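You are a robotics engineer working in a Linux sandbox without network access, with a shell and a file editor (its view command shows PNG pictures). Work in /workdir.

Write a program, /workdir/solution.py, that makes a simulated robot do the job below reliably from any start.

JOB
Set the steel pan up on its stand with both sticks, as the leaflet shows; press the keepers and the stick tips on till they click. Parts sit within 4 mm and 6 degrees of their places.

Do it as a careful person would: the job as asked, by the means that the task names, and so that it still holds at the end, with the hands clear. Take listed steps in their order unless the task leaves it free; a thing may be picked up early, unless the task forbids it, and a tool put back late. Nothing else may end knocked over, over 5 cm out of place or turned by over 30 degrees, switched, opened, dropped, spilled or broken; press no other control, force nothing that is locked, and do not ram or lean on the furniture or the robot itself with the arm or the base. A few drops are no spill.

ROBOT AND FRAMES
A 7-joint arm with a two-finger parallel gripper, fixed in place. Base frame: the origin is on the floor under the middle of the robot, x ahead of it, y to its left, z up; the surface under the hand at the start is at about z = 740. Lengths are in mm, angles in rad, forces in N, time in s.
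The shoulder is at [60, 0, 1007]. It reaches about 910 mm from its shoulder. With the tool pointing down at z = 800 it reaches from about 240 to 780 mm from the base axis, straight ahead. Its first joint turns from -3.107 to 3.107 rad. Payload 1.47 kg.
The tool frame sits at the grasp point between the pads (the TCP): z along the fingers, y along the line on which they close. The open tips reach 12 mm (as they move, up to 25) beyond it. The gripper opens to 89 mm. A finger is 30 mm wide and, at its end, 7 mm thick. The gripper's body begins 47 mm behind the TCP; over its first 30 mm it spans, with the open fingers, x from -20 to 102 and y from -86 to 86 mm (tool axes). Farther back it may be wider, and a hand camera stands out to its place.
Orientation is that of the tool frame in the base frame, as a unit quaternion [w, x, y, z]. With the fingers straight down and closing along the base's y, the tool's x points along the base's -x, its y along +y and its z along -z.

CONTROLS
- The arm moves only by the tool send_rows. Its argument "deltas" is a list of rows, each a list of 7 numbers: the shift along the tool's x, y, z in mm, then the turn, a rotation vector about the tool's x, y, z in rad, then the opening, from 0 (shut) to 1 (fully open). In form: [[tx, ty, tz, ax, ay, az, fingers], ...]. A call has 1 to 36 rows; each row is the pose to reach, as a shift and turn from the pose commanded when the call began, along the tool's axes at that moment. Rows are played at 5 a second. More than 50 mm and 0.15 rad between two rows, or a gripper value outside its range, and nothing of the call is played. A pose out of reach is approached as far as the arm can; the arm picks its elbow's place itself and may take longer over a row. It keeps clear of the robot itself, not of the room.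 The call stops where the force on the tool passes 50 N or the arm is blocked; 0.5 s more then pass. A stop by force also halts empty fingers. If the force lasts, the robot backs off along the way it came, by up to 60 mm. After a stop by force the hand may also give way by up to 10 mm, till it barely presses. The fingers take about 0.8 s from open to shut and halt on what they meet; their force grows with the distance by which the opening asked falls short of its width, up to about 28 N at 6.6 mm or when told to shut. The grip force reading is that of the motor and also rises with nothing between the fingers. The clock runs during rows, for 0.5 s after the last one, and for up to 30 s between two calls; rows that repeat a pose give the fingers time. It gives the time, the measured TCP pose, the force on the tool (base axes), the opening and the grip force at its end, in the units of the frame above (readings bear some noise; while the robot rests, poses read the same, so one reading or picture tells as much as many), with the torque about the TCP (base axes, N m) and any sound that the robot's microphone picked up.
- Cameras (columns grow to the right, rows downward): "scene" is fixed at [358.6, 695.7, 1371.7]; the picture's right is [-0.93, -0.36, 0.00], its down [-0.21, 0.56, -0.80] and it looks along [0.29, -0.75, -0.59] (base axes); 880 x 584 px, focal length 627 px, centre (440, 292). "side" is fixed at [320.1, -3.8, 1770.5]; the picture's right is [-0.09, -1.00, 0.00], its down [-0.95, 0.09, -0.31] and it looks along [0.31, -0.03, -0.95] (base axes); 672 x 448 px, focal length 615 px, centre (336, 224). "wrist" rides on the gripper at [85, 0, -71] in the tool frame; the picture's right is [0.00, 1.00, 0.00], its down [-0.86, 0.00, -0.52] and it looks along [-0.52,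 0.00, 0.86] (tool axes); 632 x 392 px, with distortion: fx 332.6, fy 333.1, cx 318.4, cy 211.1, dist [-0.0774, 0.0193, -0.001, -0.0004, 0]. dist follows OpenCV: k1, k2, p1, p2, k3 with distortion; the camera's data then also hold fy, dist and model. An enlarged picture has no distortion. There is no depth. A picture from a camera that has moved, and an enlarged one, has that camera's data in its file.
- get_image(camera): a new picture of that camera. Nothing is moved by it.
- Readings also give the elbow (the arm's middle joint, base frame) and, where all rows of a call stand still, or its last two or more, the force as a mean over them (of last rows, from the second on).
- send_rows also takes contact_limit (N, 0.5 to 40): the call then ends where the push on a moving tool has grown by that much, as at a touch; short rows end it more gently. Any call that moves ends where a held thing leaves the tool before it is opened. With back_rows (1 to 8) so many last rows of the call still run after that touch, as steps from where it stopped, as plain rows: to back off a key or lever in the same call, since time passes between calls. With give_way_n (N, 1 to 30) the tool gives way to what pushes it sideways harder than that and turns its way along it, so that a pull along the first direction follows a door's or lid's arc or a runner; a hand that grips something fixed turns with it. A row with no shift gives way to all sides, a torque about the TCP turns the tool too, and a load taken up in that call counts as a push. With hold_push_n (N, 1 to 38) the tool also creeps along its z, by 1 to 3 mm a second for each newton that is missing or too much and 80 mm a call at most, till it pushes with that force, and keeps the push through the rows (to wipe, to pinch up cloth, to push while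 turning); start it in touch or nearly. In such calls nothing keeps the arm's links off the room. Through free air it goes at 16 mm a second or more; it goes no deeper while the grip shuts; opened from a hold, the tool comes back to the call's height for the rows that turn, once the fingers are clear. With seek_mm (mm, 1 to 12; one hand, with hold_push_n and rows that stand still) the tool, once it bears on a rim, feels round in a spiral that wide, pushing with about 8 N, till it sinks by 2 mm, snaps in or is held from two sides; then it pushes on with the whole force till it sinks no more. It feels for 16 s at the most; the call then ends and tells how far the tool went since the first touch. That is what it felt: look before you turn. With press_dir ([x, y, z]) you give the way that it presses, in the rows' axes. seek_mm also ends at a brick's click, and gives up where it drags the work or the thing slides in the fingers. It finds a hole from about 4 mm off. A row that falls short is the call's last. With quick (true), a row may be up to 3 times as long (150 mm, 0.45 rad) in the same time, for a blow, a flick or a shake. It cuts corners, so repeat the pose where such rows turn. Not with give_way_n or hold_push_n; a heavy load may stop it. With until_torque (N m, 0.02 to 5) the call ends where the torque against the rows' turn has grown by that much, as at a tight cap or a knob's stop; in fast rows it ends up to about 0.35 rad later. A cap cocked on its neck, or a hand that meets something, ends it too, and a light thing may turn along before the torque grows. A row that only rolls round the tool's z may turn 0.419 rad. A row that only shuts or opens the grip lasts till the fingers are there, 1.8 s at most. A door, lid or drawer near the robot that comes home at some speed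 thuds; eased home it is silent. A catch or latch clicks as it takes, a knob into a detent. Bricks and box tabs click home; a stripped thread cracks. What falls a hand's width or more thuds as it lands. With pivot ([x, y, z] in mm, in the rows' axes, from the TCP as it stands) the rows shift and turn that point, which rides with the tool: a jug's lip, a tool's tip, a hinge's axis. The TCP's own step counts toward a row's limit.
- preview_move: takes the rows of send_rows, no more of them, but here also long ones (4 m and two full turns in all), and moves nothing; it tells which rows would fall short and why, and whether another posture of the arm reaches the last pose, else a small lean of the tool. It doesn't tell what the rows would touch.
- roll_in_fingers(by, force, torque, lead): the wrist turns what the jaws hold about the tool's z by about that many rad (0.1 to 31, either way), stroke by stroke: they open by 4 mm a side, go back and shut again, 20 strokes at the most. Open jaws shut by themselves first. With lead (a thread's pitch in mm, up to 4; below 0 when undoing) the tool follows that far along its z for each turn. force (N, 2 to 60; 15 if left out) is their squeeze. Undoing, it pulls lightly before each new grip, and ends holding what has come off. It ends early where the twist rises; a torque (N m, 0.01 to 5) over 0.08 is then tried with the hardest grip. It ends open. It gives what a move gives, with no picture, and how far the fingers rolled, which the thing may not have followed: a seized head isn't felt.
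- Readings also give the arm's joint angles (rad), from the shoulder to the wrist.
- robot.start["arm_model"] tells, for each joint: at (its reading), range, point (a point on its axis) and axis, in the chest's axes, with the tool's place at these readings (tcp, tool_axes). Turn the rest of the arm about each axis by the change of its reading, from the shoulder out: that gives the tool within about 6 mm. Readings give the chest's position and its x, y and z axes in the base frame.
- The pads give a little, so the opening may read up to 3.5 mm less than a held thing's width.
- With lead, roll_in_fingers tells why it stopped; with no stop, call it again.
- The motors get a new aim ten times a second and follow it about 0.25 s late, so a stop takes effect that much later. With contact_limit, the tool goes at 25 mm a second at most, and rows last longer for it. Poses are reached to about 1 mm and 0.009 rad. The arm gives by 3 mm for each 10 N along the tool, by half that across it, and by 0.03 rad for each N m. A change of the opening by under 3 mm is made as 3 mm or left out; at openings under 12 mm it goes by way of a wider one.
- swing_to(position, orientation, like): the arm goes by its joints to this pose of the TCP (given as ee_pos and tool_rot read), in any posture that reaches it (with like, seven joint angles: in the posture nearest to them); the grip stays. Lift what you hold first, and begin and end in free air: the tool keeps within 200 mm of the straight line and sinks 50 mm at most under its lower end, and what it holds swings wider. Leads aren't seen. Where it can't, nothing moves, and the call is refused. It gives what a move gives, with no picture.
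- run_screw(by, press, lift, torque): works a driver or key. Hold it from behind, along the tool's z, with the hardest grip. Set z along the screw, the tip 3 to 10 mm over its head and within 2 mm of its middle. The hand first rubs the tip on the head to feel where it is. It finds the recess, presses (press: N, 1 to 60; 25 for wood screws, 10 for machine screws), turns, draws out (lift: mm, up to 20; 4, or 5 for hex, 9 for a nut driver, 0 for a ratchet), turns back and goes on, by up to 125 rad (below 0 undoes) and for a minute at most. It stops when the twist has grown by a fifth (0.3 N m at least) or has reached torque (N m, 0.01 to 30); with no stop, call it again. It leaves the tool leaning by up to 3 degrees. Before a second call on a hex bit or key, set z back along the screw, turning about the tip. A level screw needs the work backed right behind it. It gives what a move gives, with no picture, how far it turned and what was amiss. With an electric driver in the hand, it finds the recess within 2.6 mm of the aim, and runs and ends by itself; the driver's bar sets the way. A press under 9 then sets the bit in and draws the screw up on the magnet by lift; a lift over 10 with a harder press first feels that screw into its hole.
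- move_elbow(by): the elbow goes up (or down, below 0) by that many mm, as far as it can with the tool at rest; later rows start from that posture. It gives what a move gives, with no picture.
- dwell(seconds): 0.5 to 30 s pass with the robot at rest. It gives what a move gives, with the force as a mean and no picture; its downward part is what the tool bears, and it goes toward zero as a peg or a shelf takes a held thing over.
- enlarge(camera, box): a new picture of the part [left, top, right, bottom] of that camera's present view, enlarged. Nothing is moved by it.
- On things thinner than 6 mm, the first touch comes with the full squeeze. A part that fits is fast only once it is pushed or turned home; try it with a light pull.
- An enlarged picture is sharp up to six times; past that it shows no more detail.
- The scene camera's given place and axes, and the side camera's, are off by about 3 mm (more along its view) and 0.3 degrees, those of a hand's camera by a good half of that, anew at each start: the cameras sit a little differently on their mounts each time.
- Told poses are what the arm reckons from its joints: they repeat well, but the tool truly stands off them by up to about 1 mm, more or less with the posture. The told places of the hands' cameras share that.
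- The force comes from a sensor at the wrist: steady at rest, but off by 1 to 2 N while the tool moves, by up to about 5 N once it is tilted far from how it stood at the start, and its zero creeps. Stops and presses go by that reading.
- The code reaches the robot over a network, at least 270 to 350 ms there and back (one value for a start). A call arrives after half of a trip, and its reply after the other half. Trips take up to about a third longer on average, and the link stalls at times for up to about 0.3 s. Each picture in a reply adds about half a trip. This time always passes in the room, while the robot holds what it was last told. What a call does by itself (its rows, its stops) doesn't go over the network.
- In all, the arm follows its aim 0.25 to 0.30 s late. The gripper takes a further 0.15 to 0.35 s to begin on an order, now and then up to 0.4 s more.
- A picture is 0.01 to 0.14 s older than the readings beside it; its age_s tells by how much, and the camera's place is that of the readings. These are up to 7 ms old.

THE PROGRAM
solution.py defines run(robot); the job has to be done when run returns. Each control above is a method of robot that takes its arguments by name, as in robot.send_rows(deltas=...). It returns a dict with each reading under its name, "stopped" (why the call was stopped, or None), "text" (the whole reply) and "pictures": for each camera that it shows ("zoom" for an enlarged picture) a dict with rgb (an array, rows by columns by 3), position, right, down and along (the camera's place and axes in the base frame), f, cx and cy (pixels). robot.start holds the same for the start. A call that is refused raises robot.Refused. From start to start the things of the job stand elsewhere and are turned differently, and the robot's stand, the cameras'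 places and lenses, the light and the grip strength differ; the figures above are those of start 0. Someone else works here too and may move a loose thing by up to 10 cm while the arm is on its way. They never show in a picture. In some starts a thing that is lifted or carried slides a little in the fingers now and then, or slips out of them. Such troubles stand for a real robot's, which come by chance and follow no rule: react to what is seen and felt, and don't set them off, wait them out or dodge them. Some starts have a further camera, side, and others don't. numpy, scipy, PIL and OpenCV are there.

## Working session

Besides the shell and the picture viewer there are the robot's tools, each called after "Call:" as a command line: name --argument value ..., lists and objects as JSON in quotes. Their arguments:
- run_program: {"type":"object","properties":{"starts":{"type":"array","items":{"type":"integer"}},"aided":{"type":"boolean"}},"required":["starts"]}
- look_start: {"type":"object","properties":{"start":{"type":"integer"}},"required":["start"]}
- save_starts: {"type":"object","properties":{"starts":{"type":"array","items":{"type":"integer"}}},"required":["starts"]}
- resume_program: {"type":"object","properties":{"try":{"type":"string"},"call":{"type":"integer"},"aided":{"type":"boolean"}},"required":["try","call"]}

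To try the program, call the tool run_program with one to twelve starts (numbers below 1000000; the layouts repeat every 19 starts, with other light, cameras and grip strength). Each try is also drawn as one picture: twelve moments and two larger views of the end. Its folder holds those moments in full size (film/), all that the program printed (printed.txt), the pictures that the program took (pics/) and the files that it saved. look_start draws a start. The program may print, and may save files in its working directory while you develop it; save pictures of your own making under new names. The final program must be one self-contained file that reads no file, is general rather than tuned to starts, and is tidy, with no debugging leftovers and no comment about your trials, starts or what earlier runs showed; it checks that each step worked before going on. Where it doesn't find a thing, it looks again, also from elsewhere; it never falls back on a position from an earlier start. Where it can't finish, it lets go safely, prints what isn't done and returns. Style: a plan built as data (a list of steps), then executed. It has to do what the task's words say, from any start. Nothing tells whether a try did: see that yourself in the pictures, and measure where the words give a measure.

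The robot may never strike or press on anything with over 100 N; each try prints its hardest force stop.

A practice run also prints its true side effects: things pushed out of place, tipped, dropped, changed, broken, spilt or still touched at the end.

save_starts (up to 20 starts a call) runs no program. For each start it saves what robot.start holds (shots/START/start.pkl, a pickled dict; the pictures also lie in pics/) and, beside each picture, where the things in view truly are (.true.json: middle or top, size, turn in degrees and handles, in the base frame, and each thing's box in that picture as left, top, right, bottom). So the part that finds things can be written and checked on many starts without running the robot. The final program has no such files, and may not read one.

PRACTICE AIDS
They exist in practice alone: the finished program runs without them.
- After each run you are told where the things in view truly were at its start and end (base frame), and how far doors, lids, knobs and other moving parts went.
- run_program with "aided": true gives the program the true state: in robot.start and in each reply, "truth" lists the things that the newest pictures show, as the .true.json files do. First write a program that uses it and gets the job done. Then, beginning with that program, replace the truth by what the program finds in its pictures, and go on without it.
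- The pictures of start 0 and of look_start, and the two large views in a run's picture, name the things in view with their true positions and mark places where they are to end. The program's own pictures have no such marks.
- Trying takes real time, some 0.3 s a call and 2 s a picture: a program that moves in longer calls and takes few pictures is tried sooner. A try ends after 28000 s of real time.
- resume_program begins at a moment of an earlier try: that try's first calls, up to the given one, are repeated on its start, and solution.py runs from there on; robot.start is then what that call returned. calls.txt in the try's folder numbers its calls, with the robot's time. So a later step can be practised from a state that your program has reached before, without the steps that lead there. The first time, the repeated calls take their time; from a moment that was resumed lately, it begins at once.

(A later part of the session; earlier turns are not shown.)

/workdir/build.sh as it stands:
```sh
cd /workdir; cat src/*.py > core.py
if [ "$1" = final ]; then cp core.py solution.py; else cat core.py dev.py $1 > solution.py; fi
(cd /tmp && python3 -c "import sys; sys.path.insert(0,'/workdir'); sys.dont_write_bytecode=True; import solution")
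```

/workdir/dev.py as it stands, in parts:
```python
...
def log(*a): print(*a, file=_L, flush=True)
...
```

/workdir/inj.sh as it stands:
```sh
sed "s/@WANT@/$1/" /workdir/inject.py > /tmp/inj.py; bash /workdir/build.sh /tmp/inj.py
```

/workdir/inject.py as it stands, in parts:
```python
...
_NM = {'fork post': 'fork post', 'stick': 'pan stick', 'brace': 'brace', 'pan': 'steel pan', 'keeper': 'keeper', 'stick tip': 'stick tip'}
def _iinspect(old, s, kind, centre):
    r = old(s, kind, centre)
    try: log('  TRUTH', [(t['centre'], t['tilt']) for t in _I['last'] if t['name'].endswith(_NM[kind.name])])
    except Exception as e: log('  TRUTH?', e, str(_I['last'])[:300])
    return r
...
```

Call:
run_program --starts '[234,235,236,237]' --aided true

```text
start 234: the program crashed; ended at 371 s after 143 calls; force stops 0; side effects: none; picture: runs/059_start234/film.png
truly, at the start (base frame, mm): steel pan plinth middle [605.0, -30.0, 766.0], turned -77.0 degrees; yellow fork post middle [712.0, 415.0, 835.0], turned -93.0 degrees; pan stick middle [706.0, 290.0, 819.0], turned -93.0 degrees; yellow fork post middle [709.0, 355.0, 835.0], turned -93.0 degrees; pan stick middle [703.0, 235.0, 819.0], turned -93.0 degrees; green brace middle [776.0, -30.0, 746.0], turned -86.0 degrees; steel pan middle [611.0, -365.0, 791.0], turned 25.0 degrees; black keeper middle [562.0, 416.0, 748.0], turned -109.0 degrees; orange stick tip middle [590.0, 283.0, 750.0], turned -112.0 degrees; black keeper middle [609.0, 337.0, 748.0], turned -63.0 degrees; orange stick tip middle [516.0, 182.0, 750.0], turned -126.0 degrees; post holder middle [708.0, 325.0, 758.0], turned -93.0 degrees
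truly, at the end (base frame, mm): steel pan plinth middle [605.0, -30.0, 766.0], turned -77.0 degrees; yellow fork post middle [579.0, 79.0, 843.0], turned -77.0 degrees; pan stick middle [706.0, 290.0, 819.0], turned -93.0 degrees; yellow fork post middle [630.0, -139.0, 843.0], turned -77.0 degrees; pan stick middle [703.0, 235.0, 819.0], turned -93.0 degrees; green brace middle [604.0, -30.0, 798.0], turned -77.0 degrees; steel pan middle [604.0, -29.0, 869.0], turned 103.0 degrees; black keeper middle [562.0, 416.0, 748.0], turned -109.0 degrees; orange stick tip middle [590.0, 283.0, 750.0], turned -112.0 degrees; black keeper middle [444.0, 266.0, 756.0], turned 60.0 degrees; orange stick tip middle [516.0, 182.0, 750.0], turned -126.0 degrees; post holder middle [708.0, 325.0, 758.0], turned -93.0 degrees
(let go at [493.  80. 893.] )
right keeper: the keeper has left the fingers
Traceback (most recent call last):
  File "solution.py", line 1694, in run
    while left and worker.achieve(left[0]):
                   ~~~~~~~~~~~~~~^^^^^^^^^
  File "solution.py", line 1680, in achieve
    if self.perform(step, planner):
       ~~~~~~~~~~~~^^^^^^^^^^^^^^^
  File "solution.py", line 1707, in <lambda>
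    old = getattr(cls, name); setattr(cls, name, lambda *a, **k: fn(old, *a, **k))
                                                                 ~~^^^^^^^^^^^^^^
  File "solution.py", line 1793, in f
    return old(s, *a, **k)
  File "solution.py", line 1707, in <lambda>
    old = getattr(cls, name); setattr(cls, name, lambda *a, **k: fn(old, *a, **k))
                                                                 ~~^^^^^^^^^^^^^^
  File "solution.py", line 1745, in f
    try: return old(s, *a, **k)
                ~~~^^^^^^^^^^^^
  File "solution.py", line 1643, in perform
    self.stale = not self.inspect(step.kind, move.part.middle, [move.part])
                     ~~~~~~~~~~~~^^^^^^^^^^^^^^^^^^^^^^^^^^^^^^^^^^^^^^^^^^
  File "solution.py", line 1707, in <lambda>
    old = getattr(cls, name); setattr(cls, name, lambda *a, **k: fn(old, *a, **k))
                                                                 ~~^^^^^^^^^^^^^^
TypeError: _iinspect() takes 4 positional arguments but 5 were given

start 235: the program crashed; ended at 583 s after 215 calls; force stops 0; side effects: none; picture: runs/059_start235/film.png
truly, at the start (base frame, mm): steel pan plinth middle [621.0, -26.0, 766.0], turned -97.0 degrees; yellow fork post middle [750.0, 392.0, 835.0], turned -111.0 degrees; pan stick middle [705.0, 276.0, 819.0], turned -111.0 degrees; yellow fork post middle [729.0, 336.0, 835.0], turned -111.0 degrees; pan stick middle [686.0, 224.0, 819.0], turned -111.0 degrees; green brace middle [753.0, -35.0, 746.0], turned -91.0 degrees; steel pan middle [593.0, -374.0, 791.0], turned -17.0 degrees; black keeper middle [484.0, 390.0, 748.0], turned -55.0 degrees; orange stick tip middle [576.0, 282.0, 750.0], turned -100.0 degrees; black keeper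 middle [485.0, 212.0, 748.0], turned -80.0 degrees; orange stick tip middle [506.0, 93.0, 750.0], turned -111.0 degrees; post holder middle [718.0, 308.0, 758.0], turned -111.0 degrees
truly, at the end (base frame, mm): steel pan plinth middle [621.0, -26.0, 766.0], turned -97.0 degrees; yellow fork post middle [634.0, 85.0, 843.0], turned -97.0 degrees; pan stick middle [698.0, 278.0, 819.0], turned -114.0 degrees; yellow fork post middle [608.0, -138.0, 843.0], turned -96.0 degrees; pan stick middle [675.0, 232.0, 820.0], turned -111.0 degrees; green brace middle [621.0, -27.0, 798.0], turned 83.0 degrees; steel pan middle [621.0, -26.0, 869.0], turned 83.0 degrees; black keeper middle [415.0, 310.0, 756.0], turned -150.0 degrees; orange stick tip middle [576.0, 282.0, 750.0], turned -100.0 degrees; black keeper middle [608.0, -138.0, 923.0], turned 84.0 degrees; orange stick tip middle [506.0, 93.0, 750.0], turned -111.0 degrees; post holder middle [712.0, 310.0, 758.0], turned -114.0 degrees
(let go at [631.  85. 975.] )
left keeper: the keeper has left the fingers
Traceback (most recent call last):
  File "solution.py", line 1694, in run
    while left and worker.achieve(left[0]):
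                   ~~~~~~~~~~~~~~^^^^^^^^^
  File "solution.py", line 1680, in achieve
    if self.perform(step, planner):
       ~~~~~~~~~~~~^^^^^^^^^^^^^^^
  File "solution.py", line 1707, in <lambda>
    old = getattr(cls, name); setattr(cls, name, lambda *a, **k: fn(old, *a, **k))
                                                                 ~~^^^^^^^^^^^^^^
  File "solution.py", line 1793, in f
    return old(s, *a, **k)
  File "solution.py", line 1707, in <lambda>
    old = getattr(cls, name); setattr(cls, name, lambda *a, **k: fn(old, *a, **k))
                                                                 ~~^^^^^^^^^^^^^^
  File "solution.py", line 1745, in f
    try: return old(s, *a, **k)
                ~~~^^^^^^^^^^^^
  File "solution.py", line 1643, in perform
    self.stale = not self.inspect(step.kind, move.part.middle, [move.part])
                     ~~~~~~~~~~~~^^^^^^^^^^^^^^^^^^^^^^^^^^^^^^^^^^^^^^^^^^
  File "solution.py", line 1707, in <lambda>
    old = getattr(cls, name); setattr(cls, name, lambda *a, **k: fn(old, *a, **k))
                                                                 ~~^^^^^^^^^^^^^^
TypeError: _iinspect() takes 4 positional arguments but 5 were given

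start 236: the program crashed; ended at 411 s after 158 calls; force stops 0; side effects: none; picture: runs/059_start236/film.png
truly, at the start (base frame, mm): steel pan plinth middle [590.0, -17.0, 766.0], turned -91.0 degrees; yellow fork post middle [737.0, 394.0, 835.0], turned -102.0 degrees; pan stick middle [711.0, 272.0, 819.0], turned -102.0 degrees; yellow fork post middle [725.0, 336.0, 835.0], turned -102.0 degrees; pan stick middle [699.0, 218.0, 819.0], turned -102.0 degrees; green brace middle [739.0, -21.0, 746.0], turned -103.0 degrees; steel pan middle [603.0, -299.0, 791.0], turned 4.0 degrees; black keeper middle [544.0, 276.0, 748.0], turned -59.0 degrees; orange stick tip middle [686.0, 157.0, 750.0], turned -71.0 degrees; black keeper middle [609.0, 339.0, 748.0], turned -65.0 degrees; orange stick tip middle [514.0, 187.0, 750.0], turned -115.0 degrees
truly, at the end (base frame, mm): steel pan plinth middle [590.0, -17.0, 766.0], turned -91.0 degrees; yellow fork post middle [592.0, 96.0, 843.0], turned -91.0 degrees; pan stick middle [711.0, 272.0, 819.0], turned -102.0 degrees; yellow fork post middle [589.0, -129.0, 843.0], turned -90.0 degrees; pan stick middle [699.0, 218.0, 819.0], turned -102.0 degrees; green brace middle [591.0, -17.0, 798.0], turned 89.0 degrees; steel pan middle [591.0, -15.0, 869.0], turned 89.0 degrees; black keeper middle [589.0, -129.0, 923.0], turned -90.0 degrees; orange stick tip middle [686.0, 157.0, 750.0], turned -71.0 degrees; black keeper middle [354.0, 385.0, 751.0], turned 120.0 degrees; orange stick tip middle [514.0, 187.0, 750.0], turned -115.0 degrees; post holder middle [718.0, 306.0, 758.0], turned -102.0 degrees
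(let go at [596. 157. 933.] )
left keeper: the keeper has left the fingers
Traceback (most recent call last):
  File "solution.py", line 1694, in run
    while left and worker.achieve(left[0]):
                   ~~~~~~~~~~~~~~^^^^^^^^^
  File "solution.py", line 1680, in achieve
    if self.perform(step, planner):
       ~~~~~~~~~~~~^^^^^^^^^^^^^^^
  File "solution.py", line 1707, in <lambda>
    old = getattr(cls, name); setattr(cls, name, lambda *a, **k: fn(old, *a, **k))
                                                                 ~~^^^^^^^^^^^^^^
  File "solution.py", line 1793, in f
    return old(s, *a, **k)
  File "solution.py", line 1707, in <lambda>
    old = getattr(cls, name); setattr(cls, name, lambda *a, **k: fn(old, *a, **k))
                                                                 ~~^^^^^^^^^^^^^^
  File "solution.py", line 1745, in f
    try: return old(s, *a, **k)
                ~~~^^^^^^^^^^^^
  File "solution.py", line 1643, in perform
    self.stale = not self.inspect(step.kind, move.part.middle, [move.part])
                     ~~~~~~~~~~~~^^^^^^^^^^^^^^^^^^^^^^^^^^^^^^^^^^^^^^^^^^
  File "solution.py", line 1707, in <lambda>
    old = getattr(cls, name); setattr(cls, name, lambda *a, **k: fn(old, *a, **k))
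                                                                 ~~^^^^^^^^^^^^^^
TypeError: _iinspect() takes 4 positional arguments but 5 were given

start 237: the program ran to its end; ended at 737 s after 301 calls; force stops 0; side effects: none; picture: runs/059_start237/film.png
truly, at the start (base frame, mm): steel pan plinth middle [581.0, -59.0, 766.0], turned -71.0 degrees; yellow fork post middle [684.0, 369.0, 835.0], turned -84.0 degrees; pan stick middle [698.0, 245.0, 819.0], turned -84.0 degrees; yellow fork post middle [691.0, 310.0, 835.0], turned -84.0 degrees; pan stick middle [705.0, 191.0, 819.0], turned -84.0 degrees; green brace middle [769.0, -20.0, 746.0], turned -98.0 degrees; steel pan middle [578.0, -379.0, 791.0], turned 7.0 degrees; black keeper middle [528.0, 276.0, 748.0], turned -62.0 degrees; orange stick tip middle [586.0, 269.0, 750.0], turned -109.0 degrees; black keeper middle [472.0, 306.0, 748.0], turned -87.0 degrees; orange stick tip middle [521.0, 210.0, 750.0], turned -68.0 degrees; post holder middle [694.0, 280.0, 758.0], turned -84.0 degrees
truly, at the end (base frame, mm): steel pan plinth middle [581.0, -59.0, 766.0], turned -71.0 degrees; yellow fork post middle [545.0, 47.0, 843.0], turned -71.0 degrees; pan stick middle [497.0, 69.0, 827.0], turned -116.0 degrees; yellow fork post middle [618.0, -165.0, 843.0], turned -71.0 degrees; pan stick middle [593.0, -211.0, 827.0], turned -56.0 degrees; green brace middle [582.0, -59.0, 798.0], turned 109.0 degrees; steel pan middle [581.0, -58.0, 869.0], turned 109.0 degrees; black keeper middle [545.0, 47.0, 923.0], turned 109.0 degrees; orange stick tip middle [497.0, 69.0, 889.0], turned 116.0 degrees; black keeper middle [618.0, -165.0, 923.0], turned 109.0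 degrees; orange stick tip middle [593.0, -211.0, 889.0], turned 175.0 degrees
(let go at [503. 261. 809.] )
left keeper: the keeper has left the fingers
left keeper: the keeper is not where it was
(let go at [504. 123. 902.] )
left stick tip: the stick tip has left the fingers
Done.
```

```bash
cd /workdir; grep -n -A2 "def _iinspect" inject.py | cut -c1-160; sed -i 's/def _iinspect(old, s, kind, centre)/def _iinspect(old, s, kind, centre, *e)/; s/old(s, kind, centre)/old(s, kind, centre, *e)/' inject.py; grep -n -A2 "def _iinspect" inject.py | cut -c1-160; awk '/PERFORM left keeper/{c++} c>=2' runs/059_start235/log.txt | grep -vE "^  err|^STATE" | sed -E 's/ M \[[^]]*\]//' | awk '/IDENT/{p=1} p' | cut -c1-200 | grep -E "IDENT|TRUTH|chose|DRAWN|route|touch|stopped|SET_DOWN|PICK" | tail -14; bash inj.sh "keeper,tip"
```

```text
19:def _iinspect(old, s, kind, centre):
20-    r = old(s, kind, centre)
21-    try: log('  TRUTH', [(t['centre'], t['tilt']) for t in _I['last'] if t['name'].endswith(_NM[kind.name])])
19:def _iinspect(old, s, kind, centre, *e):
20-    r = old(s, kind, centre, *e)
21-    try: log('  TRUTH', [(t['centre'], t['tilt']) for t in _I['last'] if t['name'].endswith(_NM[kind.name])])
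  route [[380, -330, 1050]] gap 30
  route [[509, -105, 1050], [638, 120, 1050], [706, 134, 893]] gap 21
  route [[699, 139, 893], [691, 143, 893], [683, 148, 893], [675, 152, 893], [667, 157, 893]] gap 19
  route [[673, 146, 901], [680, 135, 910], [686, 124, 918], [692, 113, 927], [699, 102, 935], [705, 91, 944], [711, 80, 953]] gap 20
  route [[708, 96, 940], [704, 111, 928], [700, 126, 917], [697, 142, 905], [693, 157, 893]] gap 19
  IDENT [71, 72, 73, 74] keeper near [680. 134. 781.] -> (array([669.2, 132.8, 765.6]), 'up', array([ 0.,  0., -1.]), 'z axis', array([-0., -0., -1.])) 3.8s 0.82/48 0.70/19 0.86/55 0.69/31 0.50/-3 0.5
  TRUTH [([669.0, 133.0, 768.0], 180), ([608.0, -138.0, 923.0], 0)]
  chose grip 10 cost 1098 SKEW 55 0 0 open 65 [666. 147. 787.] tilt 35 cam -0.6 j [0.8 0.9 1.2] over 0 -> REST up [-1.  0.  0.] [426. 292. 768.] tilt 55 cam +0.8 j [1.1 1.1 2.6] over 0
PICK   cpu 73
  route [[681, 158, 880], [669, 159, 867], [657, 160, 855]] gap -4
  DRAWN [-25.   0.   0.]
SET_DOWN  cpu 73
  route [[426, 292, 810]] gap 7
  mv 578s [425.1, 292.4, 768.3] F [0.0, 0.5, 0.0] w 23.2 27.9 j [-0.4  0.8  0.6  0.8 -2.3] stopped in row 17: touch 
```

Call:
run_program --starts '[234,235,236,238]' --aided true

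```text
start 234: the program ran to its end; ended at 693 s after 280 calls; force stops 0; side effects: none; picture: runs/060_start234/film.png
truly, at the start (base frame, mm): steel pan plinth middle [605.0, -30.0, 766.0], turned -77.0 degrees; yellow fork post middle [712.0, 415.0, 835.0], turned -93.0 degrees; pan stick middle [706.0, 290.0, 819.0], turned -93.0 degrees; yellow fork post middle [709.0, 355.0, 835.0], turned -93.0 degrees; pan stick middle [703.0, 235.0, 819.0], turned -93.0 degrees; green brace middle [776.0, -30.0, 746.0], turned -86.0 degrees; steel pan middle [611.0, -365.0, 791.0], turned 25.0 degrees; black keeper middle [562.0, 416.0, 748.0], turned -109.0 degrees; orange stick tip middle [590.0, 283.0, 750.0], turned -112.0 degrees; black keeper middle [609.0, 337.0, 748.0], turned -63.0 degrees; orange stick tip middle [516.0, 182.0, 750.0], turned -126.0 degrees; post holder middle [708.0, 325.0, 758.0], turned -93.0 degrees
truly, at the end (base frame, mm): steel pan plinth middle [605.0, -30.0, 766.0], turned -77.0 degrees; yellow fork post middle [579.0, 79.0, 843.0], turned -77.0 degrees; pan stick middle [534.0, 106.0, 827.0], turned -137.0 degrees; yellow fork post middle [630.0, -139.0, 843.0], turned -77.0 degrees; pan stick middle [600.0, -183.0, 827.0], turned -78.0 degrees; green brace middle [604.0, -30.0, 798.0], turned -77.0 degrees; steel pan middle [605.0, -30.0, 869.0], turned 103.0 degrees; black keeper middle [579.0, 79.0, 923.0], turned 103.0 degrees; orange stick tip middle [534.0, 106.0, 889.0], turned -166.0 degrees; black keeper middle [630.0, -139.0, 923.0], turned 103.0 degrees; orange stick tip middle [600.0, -183.0, 889.0], turned -158.0 degrees
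(let go at [525. 384. 809.] )
left keeper: the keeper has left the fingers
(let go at [562. 194. 880.] )
left stick tip: the stick tip has left the fingers
Done.

start 235: the program ran to its end; ended at 1022 s after 395 calls; force stops 0; side effects: none; picture: runs/060_start235/film.png
truly, at the start (base frame, mm): steel pan plinth middle [621.0, -26.0, 766.0], turned -97.0 degrees; yellow fork post middle [750.0, 392.0, 835.0], turned -111.0 degrees; pan stick middle [705.0, 276.0, 819.0], turned -111.0 degrees; yellow fork post middle [729.0, 336.0, 835.0], turned -111.0 degrees; pan stick middle [686.0, 224.0, 819.0], turned -111.0 degrees; green brace middle [753.0, -35.0, 746.0], turned -91.0 degrees; steel pan middle [593.0, -374.0, 791.0], turned -17.0 degrees; black keeper middle [484.0, 390.0, 748.0], turned -55.0 degrees; orange stick tip middle [576.0, 282.0, 750.0], turned -100.0 degrees; black keeper middle [485.0, 212.0, 748.0], turned -80.0 degrees; orange stick tip middle [506.0, 93.0, 750.0], turned -111.0 degrees; post holder middle [718.0, 308.0, 758.0], turned -111.0 degrees
truly, at the end (base frame, mm): steel pan plinth middle [621.0, -26.0, 766.0], turned -97.0 degrees; yellow fork post middle [634.0, 85.0, 843.0], turned -96.0 degrees; pan stick middle [600.0, 125.0, 827.0], turned -173.0 degrees; yellow fork post middle [608.0, -138.0, 843.0], turned -96.0 degrees; pan stick middle [566.0, -169.0, 827.0], turned -111.0 degrees; green brace middle [621.0, -27.0, 798.0], turned 83.0 degrees; steel pan middle [621.0, -25.0, 869.0], turned 83.0 degrees; black keeper middle [634.0, 85.0, 923.0], turned 84.0 degrees; orange stick tip middle [600.0, 125.0, 889.0], turned 164.0 degrees; black keeper middle [608.0, -138.0,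 923.0], turned 84.0 degrees; orange stick tip middle [566.0, -168.0, 889.0], turned -180.0 degrees
(let go at [612. 122. 955.] )
left keeper: the keeper has left the fingers
left keeper: the fingers don't get to the keeper
(let go at [443.  81. 812.] )
right stick tip: the stick tip has left the fingers
Done.

start 236: the program ran to its end; ended at 834 s after 337 calls; force stops 0; side effects: none; picture: runs/060_start236/film.png
truly, at the start (base frame, mm): steel pan plinth middle [590.0, -17.0, 766.0], turned -91.0 degrees; yellow fork post middle [737.0, 394.0, 835.0], turned -102.0 degrees; pan stick middle [711.0, 272.0, 819.0], turned -102.0 degrees; yellow fork post middle [725.0, 336.0, 835.0], turned -102.0 degrees; pan stick middle [699.0, 218.0, 819.0], turned -102.0 degrees; green brace middle [739.0, -21.0, 746.0], turned -103.0 degrees; steel pan middle [603.0, -299.0, 791.0], turned 4.0 degrees; black keeper middle [544.0, 276.0, 748.0], turned -59.0 degrees; orange stick tip middle [686.0, 157.0, 750.0], turned -71.0 degrees; black keeper middle [609.0, 339.0, 748.0], turned -65.0 degrees; orange stick tip middle [514.0, 187.0, 750.0], turned -115.0 degrees
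truly, at the end (base frame, mm): steel pan plinth middle [590.0, -17.0, 766.0], turned -91.0 degrees; yellow fork post middle [592.0, 96.0, 843.0], turned -91.0 degrees; pan stick middle [556.0, 133.0, 828.0], turned -152.0 degrees; yellow fork post middle [589.0, -129.0, 843.0], turned -91.0 degrees; pan stick middle [550.0, -164.0, 827.0], turned -91.0 degrees; green brace middle [591.0, -16.0, 798.0], turned 89.0 degrees; steel pan middle [590.0, -15.0, 869.0], turned 89.0 degrees; black keeper middle [589.0, -129.0, 923.0], turned 89.0 degrees; orange stick tip middle [550.0, -164.0, 890.0], turned -73.0 degrees; black keeper middle [592.0, 96.0, 923.0], turned -91.0 degrees; orange stick tip middle [558.0, 135.0, 889.0], turned 96.0 degrees
(let go at [422. 206. 809.] )
right keeper: the keeper has left the fingers
right stick tip: the fingers closed to 16.8 mm on the stick tip
(let go at [550. 154. 948.] )
left stick tip: the stick tip has left the fingers
Done.

start 238: the program ran to its end; ended at 1009 s after 409 calls; force stops 0; side effects: none; picture: runs/060_start238/film.png
truly, at the start (base frame, mm): steel pan plinth middle [635.0, -33.0, 766.0], turned -88.0 degrees; yellow fork post middle [695.0, 377.0, 835.0], turned -81.0 degrees; pan stick middle [715.0, 253.0, 819.0], turned -81.0 degrees; yellow fork post middle [705.0, 317.0, 835.0], turned -81.0 degrees; pan stick middle [724.0, 199.0, 819.0], turned -81.0 degrees; green brace middle [777.0, -3.0, 746.0], turned -93.0 degrees; steel pan middle [631.0, -338.0, 791.0], turned 6.0 degrees; black keeper middle [486.0, 286.0, 748.0], turned -77.0 degrees; orange stick tip middle [538.0, 239.0, 750.0], turned -87.0 degrees; black keeper middle [617.0, 317.0, 748.0], turned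 -109.0 degrees; orange stick tip middle [487.0, 74.0, 750.0], turned -63.0 degrees
truly, at the end (base frame, mm): steel pan plinth middle [635.0, -33.0, 766.0], turned -88.0 degrees; yellow fork post middle [631.0, 79.0, 843.0], turned -88.0 degrees; pan stick middle [591.0, 113.0, 827.0], turned -132.0 degrees; yellow fork post middle [640.0, -145.0, 843.0], turned -87.0 degrees; pan stick middle [604.0, -183.0, 827.0], turned -57.0 degrees; green brace middle [635.0, -33.0, 798.0], turned 92.0 degrees; steel pan middle [635.0, -32.0, 869.0], turned 93.0 degrees; black keeper middle [640.0, -145.0, 923.0], turned -87.0 degrees; orange stick tip middle [591.0, 113.0, 890.0], turned -159.0 degrees; black keeper middle [631.0, 79.0, 923.0], turned -88.0 degrees; orange stick tip middle [604.0, -183.0, 889.0], turned 144.0 degrees
(let go at [550. 281. 809.] )
right keeper: the keeper has left the fingers
right keeper: the keeper has left the fingers
left keeper: the keeper has left the fingers
left keeper: the fingers don't get to the keeper
(let go at [ 515. -124.  925.] )
right stick tip: the stick tip has left the fingers
Done.
```

```bash
cd /workdir; for d in runs/051_* runs/052_* runs/057_* runs/060_*; do python3 - "$d" <<'E'
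import sys,re
L=open(sys.argv[1]+'/log.txt').read(); out=[]
for side in ('right','left'):
    i=L.rfind('INSERT %s stick tip'%side); j=L.find('PERFORM',i); S=L[i:j if j>0 else None]
    snap=S.find('snap'); pr=S.find('PRESS')
    out.append('%s %s n%d last %s'%(side[0],'press' if 0<=pr<snap else 'PUSH ',len(re.findall('touch',S[pr:])) if pr>=0 else 0,re.findall(r'SITS .*? (?:True|False) (\[.*?\])',S)[-1]))
print(sys.argv[1][5:].replace('_start',':'),' | '.join(out))
E
done
```

```text
051:1010 r press n2 last [-0.4  0.3  0.5] | l PUSH  n0 last [-0.8  1.6  0.5]
051:1011 r PUSH  n0 last [-0.5  0.1 -0.7] | l PUSH  n0 last [-0.5  0.2 -0.6]
051:1012 r press n2 last [ 0.7  0.1 -0.4] | l press n1 last [-0.1  0.2  0.4]
051:1013 r press n1 last [-0.2  0.   0.5] | l PUSH  n0 last [-0.6 -0.1  1.2]
051:1014 r PUSH  n0 last [-0.  -0.1  0. ] | l press n1 last [-0.1  0.2 -0.2]
051:1015 r press n1 last [-0.  -0.  -0.2] | l press n2 last [ 0.  -0.7  0.3]
051:1016 r press n1 last [-0.4  0.3 -0.2] | l press n2 last [-0.6 -0.1  0.4]
051:1017 r press n2 last [-0.3  0.4  1. ] | l PUSH  n0 last [-1.5 -0.5  1.6]
051:1018 r press n1 last [ 0.1 -0.   0.4] | l press n2 last [-0.5 -0.2  1. ]
051:1019 r press n1 last [ 1.  -0.3  0.4] | l press n1 last [-0.8  0.2  0.8]
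051:1020 r PUSH  n0 last [-0.2 -0.   0.9] | l press n2 last [ 0.6 -2.7 -1.6]
051:1021 r press n1 last [ 0.4  0.5 -0.1] | l press n1 last [-0.2 -0.3  0.4]
052:1022 r press n1 last [-0.2  0.2 -0.2] | l PUSH  n0 last [-0.6  0.6 -0.4]
052:1023 r press n1 last [-0.5 -0.1  0.3] | l PUSH  n0 last [-0.5 -0.3  1. ]
052:1024 r press n1 last [ 0.1 -0.3 -0.1] | l press n1 last [0.1 0.1 0. ]
052:1025 r press n1 last [0.2 0.  0.1] | l PUSH  n0 last [ 0.   2.7 -0. ]
052:1026 r PUSH  n0 last [-0.1  0.1  0.5] | l press n2 last [-0.5  0.   0.9]
052:1027 r PUSH  n0 last [-0.2 -0.1  0.1] | l press n2 last [ 0.8  2.8 -2.5]
052:1028 r PUSH  n0 last [-0.7  0.4 -0.5] | l press n1 last [-0.7  0.4 -0.3]
052:1029 r press n1 last [-0.9  0.5  0.7] | l PUSH  n0 last [-1.4 -0.2  0.4]
052:1030 r press n1 last [-0.1  0.8  0. ] | l press n1 last [-0.5 -0.6  0. ]
052:1031 r PUSH  n0 last [-0.7  0.6  0.2] | l press n2 last [-0.5 -0.6  0.3]
052:1032 r press n2 last [-0.2  0.1  0. ] | l PUSH  n0 last [-1.4 -0.2  0.8]
052:1033 r press n1 last [0.3 0.2 0.3] | l PUSH  n0 last [-0.7  1.8  0.2]
057:1043 r press n2 last [-0.4  0.7 -0.2] | l press n1 last [-0.3 -0.2 -0.5]
057:1045 r press n1 last [-0.2  0.3  0.5] | l press n1 last [-0.5  0.3  1. ]
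060:234 r press n2 last [-0.4  0.1 -0.1] | l press n1 last [-0.4 -0.2  0.2]
060:235 r press n2 last [-2.1 -1.7 -0.6] | l press n1 last [-0.9  0.3  0.1]
060:236 r PUSH  n0 last [-0.7  0.1  0.9] | l press n2 last [-1.   2.8 -1.3]
060:238 r press n1 last [ 0.3 -0.  -0. ] | l PUSH  n0 last [-1.   0.5  0.9]
```

```bash
cd /workdir; ls; cat build.sh; wc -l src/*; cat src/70_job.py
```

```text
base.py
build.sh
carry.py
cl.sh
core.py
dbg.py
dev.py
dumps.py
ed.py
inj.sh
inject.py
m_fing.py
m_pan.py
m_plinth.py
m_rest.py
mkresume.sh
mont.py
pics
reach.py
rec.sh
res.sh
runs
see.py
seelab.py
shots
slides.py
solution.py
src
src_v1
start0
summ.sh
surv.py
t_case.py
t_chain.py
t_det.py
t_held.py
t_ident.py
t_ik.py
t_mc.py
t_patch.py
t_plan.py
t_rake.py
t_rake2.py
t_route.py
t_shade.py
t_slide.py
tight.pkl
tiptest.py
tri.py
v
whyno.py
zoom.py
cd /workdir; cat src/*.py > core.py
if [ "$1" = final ]; then cp core.py solution.py; else cat core.py dev.py $1 > solution.py; fi
(cd /tmp && python3 -c "import sys; sys.path.insert(0,'/workdir'); sys.dont_write_bytecode=True; import solution")
  237 src/10_geom.py
  122 src/20_fit.py
  212 src/30_parts.py
   89 src/40_arm.py
  224 src/50_scene.py
  103 src/55_strays.py
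  156 src/60_paths.py
  107 src/65_moves.py
  447 src/70_job.py
 1697 total


# ---------------------------------------------------------------- the job

@dataclass(eq=False)
class Step:
    """One part to be let down into, over or onto its place."""
    name: str
    kind: Kind
    seat: np.ndarray             # where it ends, on the plinth
    depth: float                 # how far it goes in
    hosts: tuple = ()            # the seats of the parts whose tops it goes on
    slack: float = 4.0           # how far short of its seat it may be let go
    clicks: bool = False
    from_front: float = 0.0      # how far it is slid in level, between its hosts


SIDES = ("right", "left")
PLAN = [
    *[Step(f"{side} fork post", POST_KIND, T, 32) for side, T in zip(SIDES, SOCKETS)],
    Step("brace", BRACE_KIND, shift(z=52), 134, tuple(SOCKETS), slack=9),
    Step("pan", PAN_KIND, shift(z=20 + SLOT_FLOOR + 3.5 - PIN_HEIGHT), 26, tuple(SOCKETS), slack=12, from_front=135),
    *[Step(f"{side} keeper", KEEPER_KIND, T @ shift(z=POST_HEIGHT - 11.5), 11.5, (T,), slack=5, clicks=True)
      for side, T in zip(SIDES, SOCKETS)],
    *[Step(f"{side} stick", STICK_KIND, T, 30) for side, T in zip(SIDES, HOLDERS)],
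    *[Step(f"{side} stick tip", TIP_KIND, T @ shift(z=STICK_HEIGHT - 16.3), 16.3, (T,), slack=7.5, clicks=True)
      for side, T in zip(SIDES, HOLDERS)],
]
ATTEMPTS = 14
SURVEY = [shift(570, y, 1080) @ hand(0, 28 * DEG) for y in (-280, 0, 280)]
SECOND_SURVEY = [shift(x, y, 1050) @ hand(np.arctan2(y, x), tilt * DEG)
                 for x, y, tilt in ((380, 330, 20), (640, 200, 35), (400, 0, 20), (640, -200, 35), (380, -330, 20))]
PARK = pulled_in(SURVEY[1], 80)
NUDGES = [(0, 0), (0, 0), (2, 0), (-2, 0), (0, 2), (0, -2)]
PLINTH_SPREAD = (1.5, 1.5, 0.5, 0.002, 0.002, 0.008)


class DeadEnd(Trouble):
    """A trouble that trying again won't mend."""


class Worker:
    """Carries out the steps."""

    def __init__(self, robot):
        self.arm = Arm(robot)
        self.scene = Scene(self.arm)
        self.stale = True        # whether the table has to be looked over before the next move
        self.move = None         # the move under way, while its part is in the hand
        self.grasp = None        # the part's pose in the tool frame when it was taken or last slid
        self.hold = None         # the same as last seen
        self.origin = None       # where it was taken from

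    # ---- moving

    def room(self, opening, *skip):
        part = self.move and self.move.part
        return Room(self.scene.obstacles(part, *skip), self.scene.table, opening, part and (part.kind.shape, self.hold))

    def holding(self):
        return self.arm.width > (self.arm.opening + 0.45 if self.move.part.kind.soft else self.move.grip.width * 0.6)

    def mind_part(self):
        """Make sure that the part, if there is one, is still in the fingers."""
        if self.move and not self.holding():
            part, self.move = self.move.part, None
            self.scene.things.remove(part)
            raise Trouble(f"the {part.kind.name} has left the fingers")

    def go(self, *poses, **options):
        stopped = self.arm.move(*poses, **options)
        self.mind_part()
        if stopped:
            raise Trouble(stopped)

    def unwind(self, room):
        """Bring the arm back to its usual posture, high over the table."""
        arm, high = self.arm, shift(z=0.8 * self.move.part.kind.shape.size if self.move else 0) @ PARK
        if arm.move(*room.route(arm.aim, high), step=25):
            arm.move(shift(z=max(0, high[2, 3] - arm.aim[2, 3])) @ arm.aim)
        if arm.pose[2, 3] > high[2, 3] - 80:
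            arm.swing(high)
        self.mind_part()

    def travel(self, goal, opening=None):
        """Go to a pose by a clear way. Fingers that are to close do so first, those that are to open only there."""
        arm = self.arm
        opening = arm.opening if opening is None else opening
        if opening < arm.opening:
            arm.grip(opening)
        room = self.room(arm.width)
        if arm.wrist_flipped or arm.elbow_aside and not self.move:
            self.unwind(room)
        way = room.route(arm.aim, goal, self.scene.clearance(room.points) if self.move else None)
        self.go(*way, step=25 if self.move else 40)
        if opening > arm.opening:
            arm.grip(opening)

    def head_for(self, goal):
        """Take the open hand to a pose, or as far towards it as it gets."""
        try:
            self.travel(goal, FULL_OPENING)
        except Trouble as trouble:
            print(f"The hand stops short: {trouble}")

    # ---- looking

    def begin(self):
        """Go to where the survey starts, and calibrate the camera there."""
        arm, scene = self.arm, self.scene
        arm.swing(pulled_in(SURVEY[0 if arm.pose[1, 3] < 0 else -1], 80))
        views = [scene.look()]
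        arm.grip(25)
        scene.calibrate([*views, scene.look()])

    def look_around(self, kind):
        """Survey the table, and again from other places unless the things of this kind all stand ready."""
        scene, views = self.scene, []
        for poses in (SURVEY, SECOND_SURVEY):
            for pose in poses if poses[0][1, 3] * self.arm.aim[1, 3] > 0 else poses[::-1]:
                self.travel(pose, FULL_OPENING)
                views.append(scene.look())
            if not scene.find_plinth(views):
                continue
            scene.survey(views)
            for other in filter(scene.missing, COUNTS):
                for centre in patches(scene, other, views):
                    if scene.missing(other) and self.inspect(other, centre):
                        scene.map_clutter(views)
            in_order = not scene.missing(kind) and all(part.pose[2, 2] > 0.9 for part in scene.loose(kind))
            if in_order or poses is SECOND_SURVEY and scene.loose(kind):
                self.stale = False
                return
        raise DeadEnd(f"the {kind.name} or the plinth is nowhere to be seen")

    def inspect(self, kind, centre, expected=()):
        """Look at a place closely from several sides, and add the thing of this kind that lies there, if any."""
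        scene, room, options, views = self.scene, self.room(FULL_OPENING), [], []
        across = np.cross(unit(centre * [1, 1, 0]), UP)
        around = centre + 8 * np.array(list(product((-1, 0, 1), (-1, 0, 1), (0, 1))))
        distances = 0.65 * kind.shape.size + np.array([135, 190, 260])
        for head, tilt, distance in product(range(0, 360, 30), (0, 20, 40), distances):
            tool = turn(*across * tilt * DEG) @ hand(head * DEG)
            along = (tool @ scene.mount)[:3, 2]
            tool = shift(*centre - distance * along) @ tool @ shift(*-scene.mount[:3, 3])
            if along[2] < -0.6 and room.gap(tool) > 15:
                cost = room.strain(tool) + distance / 4 + 300 * scene.hidden(around, tool @ scene.mount)
                options.append((cost, along, tool))
        for _ in range(4):
            costs = [cost + sum(200 * np.exp(-8 * np.sum((along - view.pose[:3, 2]) ** 2)) for view in views)
                     for cost, along, _ in options]
            if np.isfinite(min(costs, default=np.inf)):
                self.head_for(options[np.argmin(costs)][2])
                views.append(scene.look())
        thing = views and identify(scene, kind, centre, views, expected)
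        if thing:
            scene.things.append(thing)
        return thing

    def hosts(self, step):
        return [t for seat in step.hosts for t in self.scene.mounted() if np.allclose(t.seat, seat)]

    def sight_part(self, view):
        """Find how the part sits in the fingers: it may have slid down, and then hang askew from its very top."""
        scene, part, pads = self.scene, self.move.part, view.tool @ shift(z=15)
        swing = np.clip(part.kind.shape.size / 4000, 0.015, 0.04)
        held = (1, 0.6, 1, 0.012, swing, 0.012)
        part.pose = view.tool @ self.grasp
        _, support, merit = scene.fit(part, [view], held, 8, pads)
        straight, askew = (0.6, 0.6, 5, 0.012, 1.5 * swing, 0.012), (2, 2, 5, 0.06, 0.08, 0.03)
        guesses = [(slide, 0, straight) for slide in np.arange(4, part.kind.sag + 1, 10)]
        if support < 0.6:
            guesses += [(part.kind.sag - 6, skew, askew) for skew in (-0.25, -0.1, 0.1, 0.25)]
        best, slid = 5 + 1.2 * max(merit, 0), None
        level = shift(*pads[:3, 3]) @ turn(z=np.arctan2(-pads[0, 1], pads[1, 1]))
        for slide, skew, spread in guesses:
            part.pose = level @ turn(x=skew) @ shift(z=-slide) @ inv(level) @ view.tool @ self.grasp
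            pose, support, merit = scene.fit(part, [view], spread, 20, level)
            if merit > best and support > 0.7:
                best, slid = merit, inv(view.tool) @ pose
        self.grasp = self.grasp if slid is None else slid
        part.pose = view.tool @ self.grasp
        scene.locate(part, [view], held, 8, pads)
        self.hold = inv(view.tool) @ part.pose

    def sight_plinth(self, view):
        """Bring the plinth's pose up to date; false only if it ought to show well in this view and doesn't."""
        scene, plinth = self.scene, self.scene.plinth
        return (view.inside(view.project(apply(plinth.pose, PLINTH.skin[0]))).mean() < 0.2
                or scene.locate(plinth, [view], PLINTH_SPREAD, 5)
                or scene.fit(plinth, [view], PLINTH_SPREAD, 5)[2] > -12)

    def sight_place(self, step, view):
        """Find the part's poses at the mouth of its place and at home."""
        scene, drifts = self.scene, []
        if not self.sight_plinth(view):
            raise Trouble("the plinth is not where it was")
        for host in self.hosts(step):
            host.pose = scene.seated(host, host.seat)
            scene.locate(host, [view], (0.4, 0.4, 0.5, 0.01, 0.01, 0.015), 4)
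            top = [0, 0, host.kind.shape.size]
            drifts.append(apply(inv(scene.plinth.pose) @ host.pose, top) - apply(host.seat, top))
        drift = np.mean(drifts, 0) if drifts else np.zeros(3)
        skew = (drifts[0][1] - drifts[-1][1]) / 224 if drifts else 0.0
        mouth = scene.plinth.pose @ shift(*drift[:2], step.depth) @ step.seat @ turn(z=skew)
        return mouth, scene.plinth.pose @ step.seat

    def sits(self, step, part):
        """Whether a part is in its place, as far as is known; one that clicks home may still stand proud."""
        miss = untwist(inv(self.scene.seated(part, step.seat)) @ part.pose)
        return (np.linalg.norm(miss[:2]) < 5 and abs(miss[2]) < (step.slack if step.clicks else 4)
                and np.linalg.norm(miss[3:5]) < (15 if step.clicks else 6) * DEG)

    def sunk(self, step, part):
        """How far a part has gone into its place already."""
        miss = inv(self.scene.seated(part, step.seat)) @ part.pose
        return max(0, step.depth - miss[2, 3]) if np.linalg.norm(miss[:2, 3]) < 15 and miss[2, 2] > 0.9 else 0

    def check(self, step, part):
        """Make sure that the part sits in its place, looking again from elsewhere if need be; returns the part."""
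        scene = self.scene
        for back in (0, 50):
            if back:
                self.arm.move(pulled_in(shift(z=back) @ self.arm.aim, 25))
            view = scene.look()
            self.sight_plinth(view)
            part.pose = scene.seated(part, step.seat)
            if scene.locate(part, [view], (2, 2, 3, 0.012, 0.012, 0.02), 9, least=0.75) and self.sits(step, part):
                return part
        scene.things.remove(part)
        part.pose = scene.seated(part, step.seat)
        part = self.inspect(step.kind, part.middle, [part])
        if not part or not self.sits(step, part):
            raise Trouble(f"the {step.name} doesn't sit in its place")
        return part

    # ---- handling

    def reach(self, move):
        """Bring the open fingers round the part, looking at it twice on the way."""
        arm, part, room = self.arm, move.part, self.room(move.opening)
        near = 48 if part.racked or part.kind is PAN_KIND else 28
        above = max(move.tool @ shift(z=-near - 45), shift(z=45) @ move.tool @ shift(z=-near),
                    key=lambda T: min(room.gap(T), 4))
        self.travel(pulled_in(above, 2 * overreach(above)), move.opening)
        for back, reach in ((near, 8), (0, 4)):
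            spread, frame = (STANDING_LOOSE, None) if part.racked else (LYING_FLAT, shift(*part.middle))
            if not self.scene.locate(part, [self.scene.look()], spread, reach, frame):
                self.scene.things.remove(part)
                raise Trouble(f"the {part.kind.name} is not where it was")
            if back:
                self.go(move.tool @ shift(z=-back), step=15)
        if arm.move(move.tool @ shift(z=2 - near), move.tool, step=3, contact_limit=4):
            if np.linalg.norm((arm.pose - move.tool)[:3, 3]) > 4:
                raise Trouble(f"the fingers don't get to the {part.kind.name}")
            arm.move(shift(z=1) @ arm.aim)

    def pick(self, move, sunk):
        """Take the part and lift it, straight up if it is sunk in something; a soft one is held gently."""
        arm, part, grip = self.arm, move.part, move.grip
        part.pose = part.pose @ move.start_turn
        self.reach(move)
        gently = part.kind.soft and move.skew == SQUARE
        arm.grip(grip.width - 2.5 if gently else 0)
        for _ in range(4):
            if gently and not arm.opening + 0.45 < arm.width < grip.width + 1:
                arm.grip(arm.opening)
        self.grasp = self.hold = shift(z=move.skew.back) @ inv(grip.pose)
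        self.move, self.origin = move, move.tool @ self.hold
        if not self.holding() or arm.width > (grip.width + 2 if move.skew == SQUARE else move.opening - 3):
            self.move = None
            raise Trouble(f"the fingers closed to {arm.width} mm on the {part.kind.name}")
        rise = sunk + LIFT + part.kind.sag
        way = [shift(z=rise) @ arm.aim] if sunk or part.racked else self.room(arm.width).way_up(arm.aim, rise)
        self.go(*way, step=6)

    def line_up(self, step):
        """Bring the part over its place, looking at both; returns the tool's poses at the mouth and at home."""
        for _ in range(5):
            view = self.scene.look()
            self.sight_part(view)
            mouth, home = [T @ self.move.end_turn @ inv(self.hold) for T in self.sight_place(step, view)]
            goal, points = shift(z=HOVER) @ mouth, apply(self.hold, step.kind.shape.points)
            if (np.abs(apply(goal, points) - apply(self.arm.aim, points)).max(0) < [1, 1, 3]).all():
                break
            if self.room(self.arm.width).gap(goal) < -6:
                raise Trouble(f"the {step.kind.name} sits too crooked in the fingers")
            self.go(shift(z=max(0, goal[2, 3] - self.arm.aim[2, 3])) @ self.arm.aim, goal, step=3)
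        return mouth, home

    def lower(self, mouth, home, limit):
        """Let the part down till it bears on something; returns how far short of home that is."""
        inside = between(mouth, home, 6 / (mouth[2, 3] - home[2, 3]))
        rows = divide([self.arm.aim, shift(z=HOVER - 2) @ mouth, inside], 1.7)
        rows += divide([inside, shift(z=4) @ home], 40) + divide([shift(z=4) @ home, shift(z=-4 - limit) @ home], 1.5)
        self.arm.play(rows, contact_limit=limit)
        self.mind_part()
        return self.arm.pose[2, 3] - home[2, 3]

    def push_on(self, home):
        """Grip a soft part hard now that it has met its place, and push it on; returns whether it went."""
        arm, touch, gentle = self.arm, self.arm.pose[2, 3], self.arm.opening
        arm.grip(0)
        arm.move(pulled_in(shift(z=-16) @ home, 2.5), step=2, contact_limit=15)
        self.mind_part()
        if arm.clicked or arm.pose[2, 3] < max(touch - 3.5, (home @ self.hold @ self.move.grip.pose)[2, 3] + 5):
            return True
        self.go(shift(z=touch + 1 - arm.aim[2, 3]) @ arm.aim)
        arm.grip(gentle)
        return False

    def insert(self, step):
        """Carry the part to its place and let it in, trying a little to each side if it catches."""
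        for front in (step.from_front, 0) if step.from_front else (0,):
            over = self.scene.plinth.pose @ shift(0, -front, step.depth + HOVER + step.kind.sag)
            self.travel(over @ step.seat @ self.move.end_turn @ inv(self.hold))
        self.arm.clicked = False
        for number, nudge in enumerate(NUDGES):
            mouth, home = [shift(*nudge) @ T for T in self.line_up(step)]
            short = self.lower(mouth, home, 4 if step.kind.soft else 14 if number else 8)
            if short < step.depth + 3 and self.push_on(home) if step.kind.soft else short < step.slack:
                return
            self.go(shift(z=HOVER) @ mouth, step=4)
            self.grasp = inv(self.move.grip.pose)
        raise Trouble(f"the {step.name} doesn't go in")

    def set_down(self, pose):
        """Let the part down till it stands at this pose, on the table or in the rack."""
        self.travel(shift(z=LIFT + self.move.part.kind.sag) @ pose @ inv(self.hold))
        for nudge in NUDGES:
            self.sight_part(self.scene.look())
            home = shift(*nudge) @ pose @ inv(self.hold)
            self.go(shift(z=LIFT) @ home, step=4)
            self.arm.move(shift(z=-10) @ home, step=2, contact_limit=4)
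            if self.arm.pose[2, 3] < home[2, 3] + 8 or nudge is NUDGES[-1]:
                return
            self.go(shift(z=LIFT) @ home, step=4)

    def let_go(self):
        """Open the fingers a little and draw them back."""
        arm = self.arm
        if self.move:
            self.move.part.pose, self.move = arm.pose @ self.hold, None
        arm.grip(min(FULL_OPENING, arm.width + 8))
        arm.move(arm.aim @ shift(z=-60), step=8, contact_limit=8)

    def press(self, step, part):
        """Push the part home with the shut fingertips, harder each time till it clicks."""
        arm, room = self.arm, self.room(0, part)
        top = apply(part.pose, [0, 0, part.kind.shape.points[:, 2].max() + tip_depth(0)])
        touch = min((shift(*top) @ hand(a * DEG) for a in range(0, 360, 15)), key=room.strain)
        self.travel(shift(z=15) @ touch, 0)
        for force in (20, 40, 40):
            # the arm gives outward under the push, so the push slants inward
            arm.move(shift(z=3) @ touch, pulled_in(shift(z=-force - 8) @ touch, 0.12 * (force + 8)),
                     step=2, contact_limit=force)
            self.go(shift(z=6) @ touch, step=4)
            if arm.clicked:
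                break
        self.go(shift(z=60) @ touch, step=10)
        if not arm.clicked:
            raise Trouble(f"the {step.name} doesn't click")

    # ---- the steps

    def choose(self, step, planner):
        """The best next move of any part that would do; one that has fallen over comes first."""
        scene = self.scene
        home, skip = scene.plinth.pose @ step.seat, self.hosts(step) if step.from_front else []
        moves = [planner.next_move(part, home, step.depth, skip) for part in scene.loose(step.kind)]
        move = min(moves, key=lambda m: m.cost + 1000 * m.part.pose[2, 2]
                   + np.linalg.norm(m.part.middle - home[:3, 3]) / 20)
        if not np.isfinite(move.cost):
            scene.things.remove(move.part)
            planner.blanks += 1
            raise (Trouble if planner.blanks < 3 else DeadEnd)(f"the {step.kind.name} can't be taken where it lies")
        planner.tried.append(move.grip)
        return move

    def perform(self, step, planner):
        """Bring a step on by one move; returns whether it is done."""
        scene = self.scene
        if self.stale or not scene.loose(step.kind):
            self.look_around(step.kind)
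        part = next((part for part in scene.loose(step.kind) if self.sits(step, part)), None)
        if not part:
            move = self.choose(step, planner)
            self.pick(move, self.sunk(step, move.part))
            if move.rest is not None:
                self.set_down(move.rest @ move.end_turn)
                self.let_go()
                scene.things.remove(move.part)
                self.stale = not self.inspect(step.kind, move.part.middle, [move.part])
                return False
            self.insert(step)
            self.let_go()
            part = self.check(step, move.part)
        if step.clicks and not self.arm.clicked:
            self.press(step, part)
            part = self.check(step, part)
        part.seat = step.seat
        return True

    def put_back(self):
        """Set the part down where it was taken from or, failing that, on what is under it."""
        arm, part = self.arm, self.move.part
        try:
            arm.move(shift(z=LIFT + part.kind.sag) @ arm.aim, step=6, contact_limit=8)
            self.mind_part()
            self.set_down(self.origin)
        except Trouble as trouble:
            print(f"Putting it back: {trouble}")
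            if self.move:
                arm.move(shift(z=self.scene.table - arm.aim[2, 3]) @ arm.aim, step=4, contact_limit=3)
        if self.move and part.kind.hollow:
            self.scene.things.remove(part)

    def recover(self):
        """Get the hand free after a trouble."""
        self.stale = True
        if self.move:
            self.put_back()
        self.let_go()

    def achieve(self, step):
        """Work at a step till it is done or there is no more to try; returns which."""
        planner = Planner(self.scene)
        for _ in range(ATTEMPTS):
            try:
                if self.perform(step, planner):
                    return True
            except Trouble as trouble:
                print(f"{step.name}: {trouble}")
                if isinstance(trouble, DeadEnd):
                    return False
                self.recover()
        return False


def run(robot):
    worker = Worker(robot)
    worker.begin()
    left = list(PLAN)
    while left and worker.achieve(left[0]):
        left.pop(0)
    worker.head_for(PARK)
    print("Not done: " + ", ".join(step.name for step in left) if left else "Done.")
```

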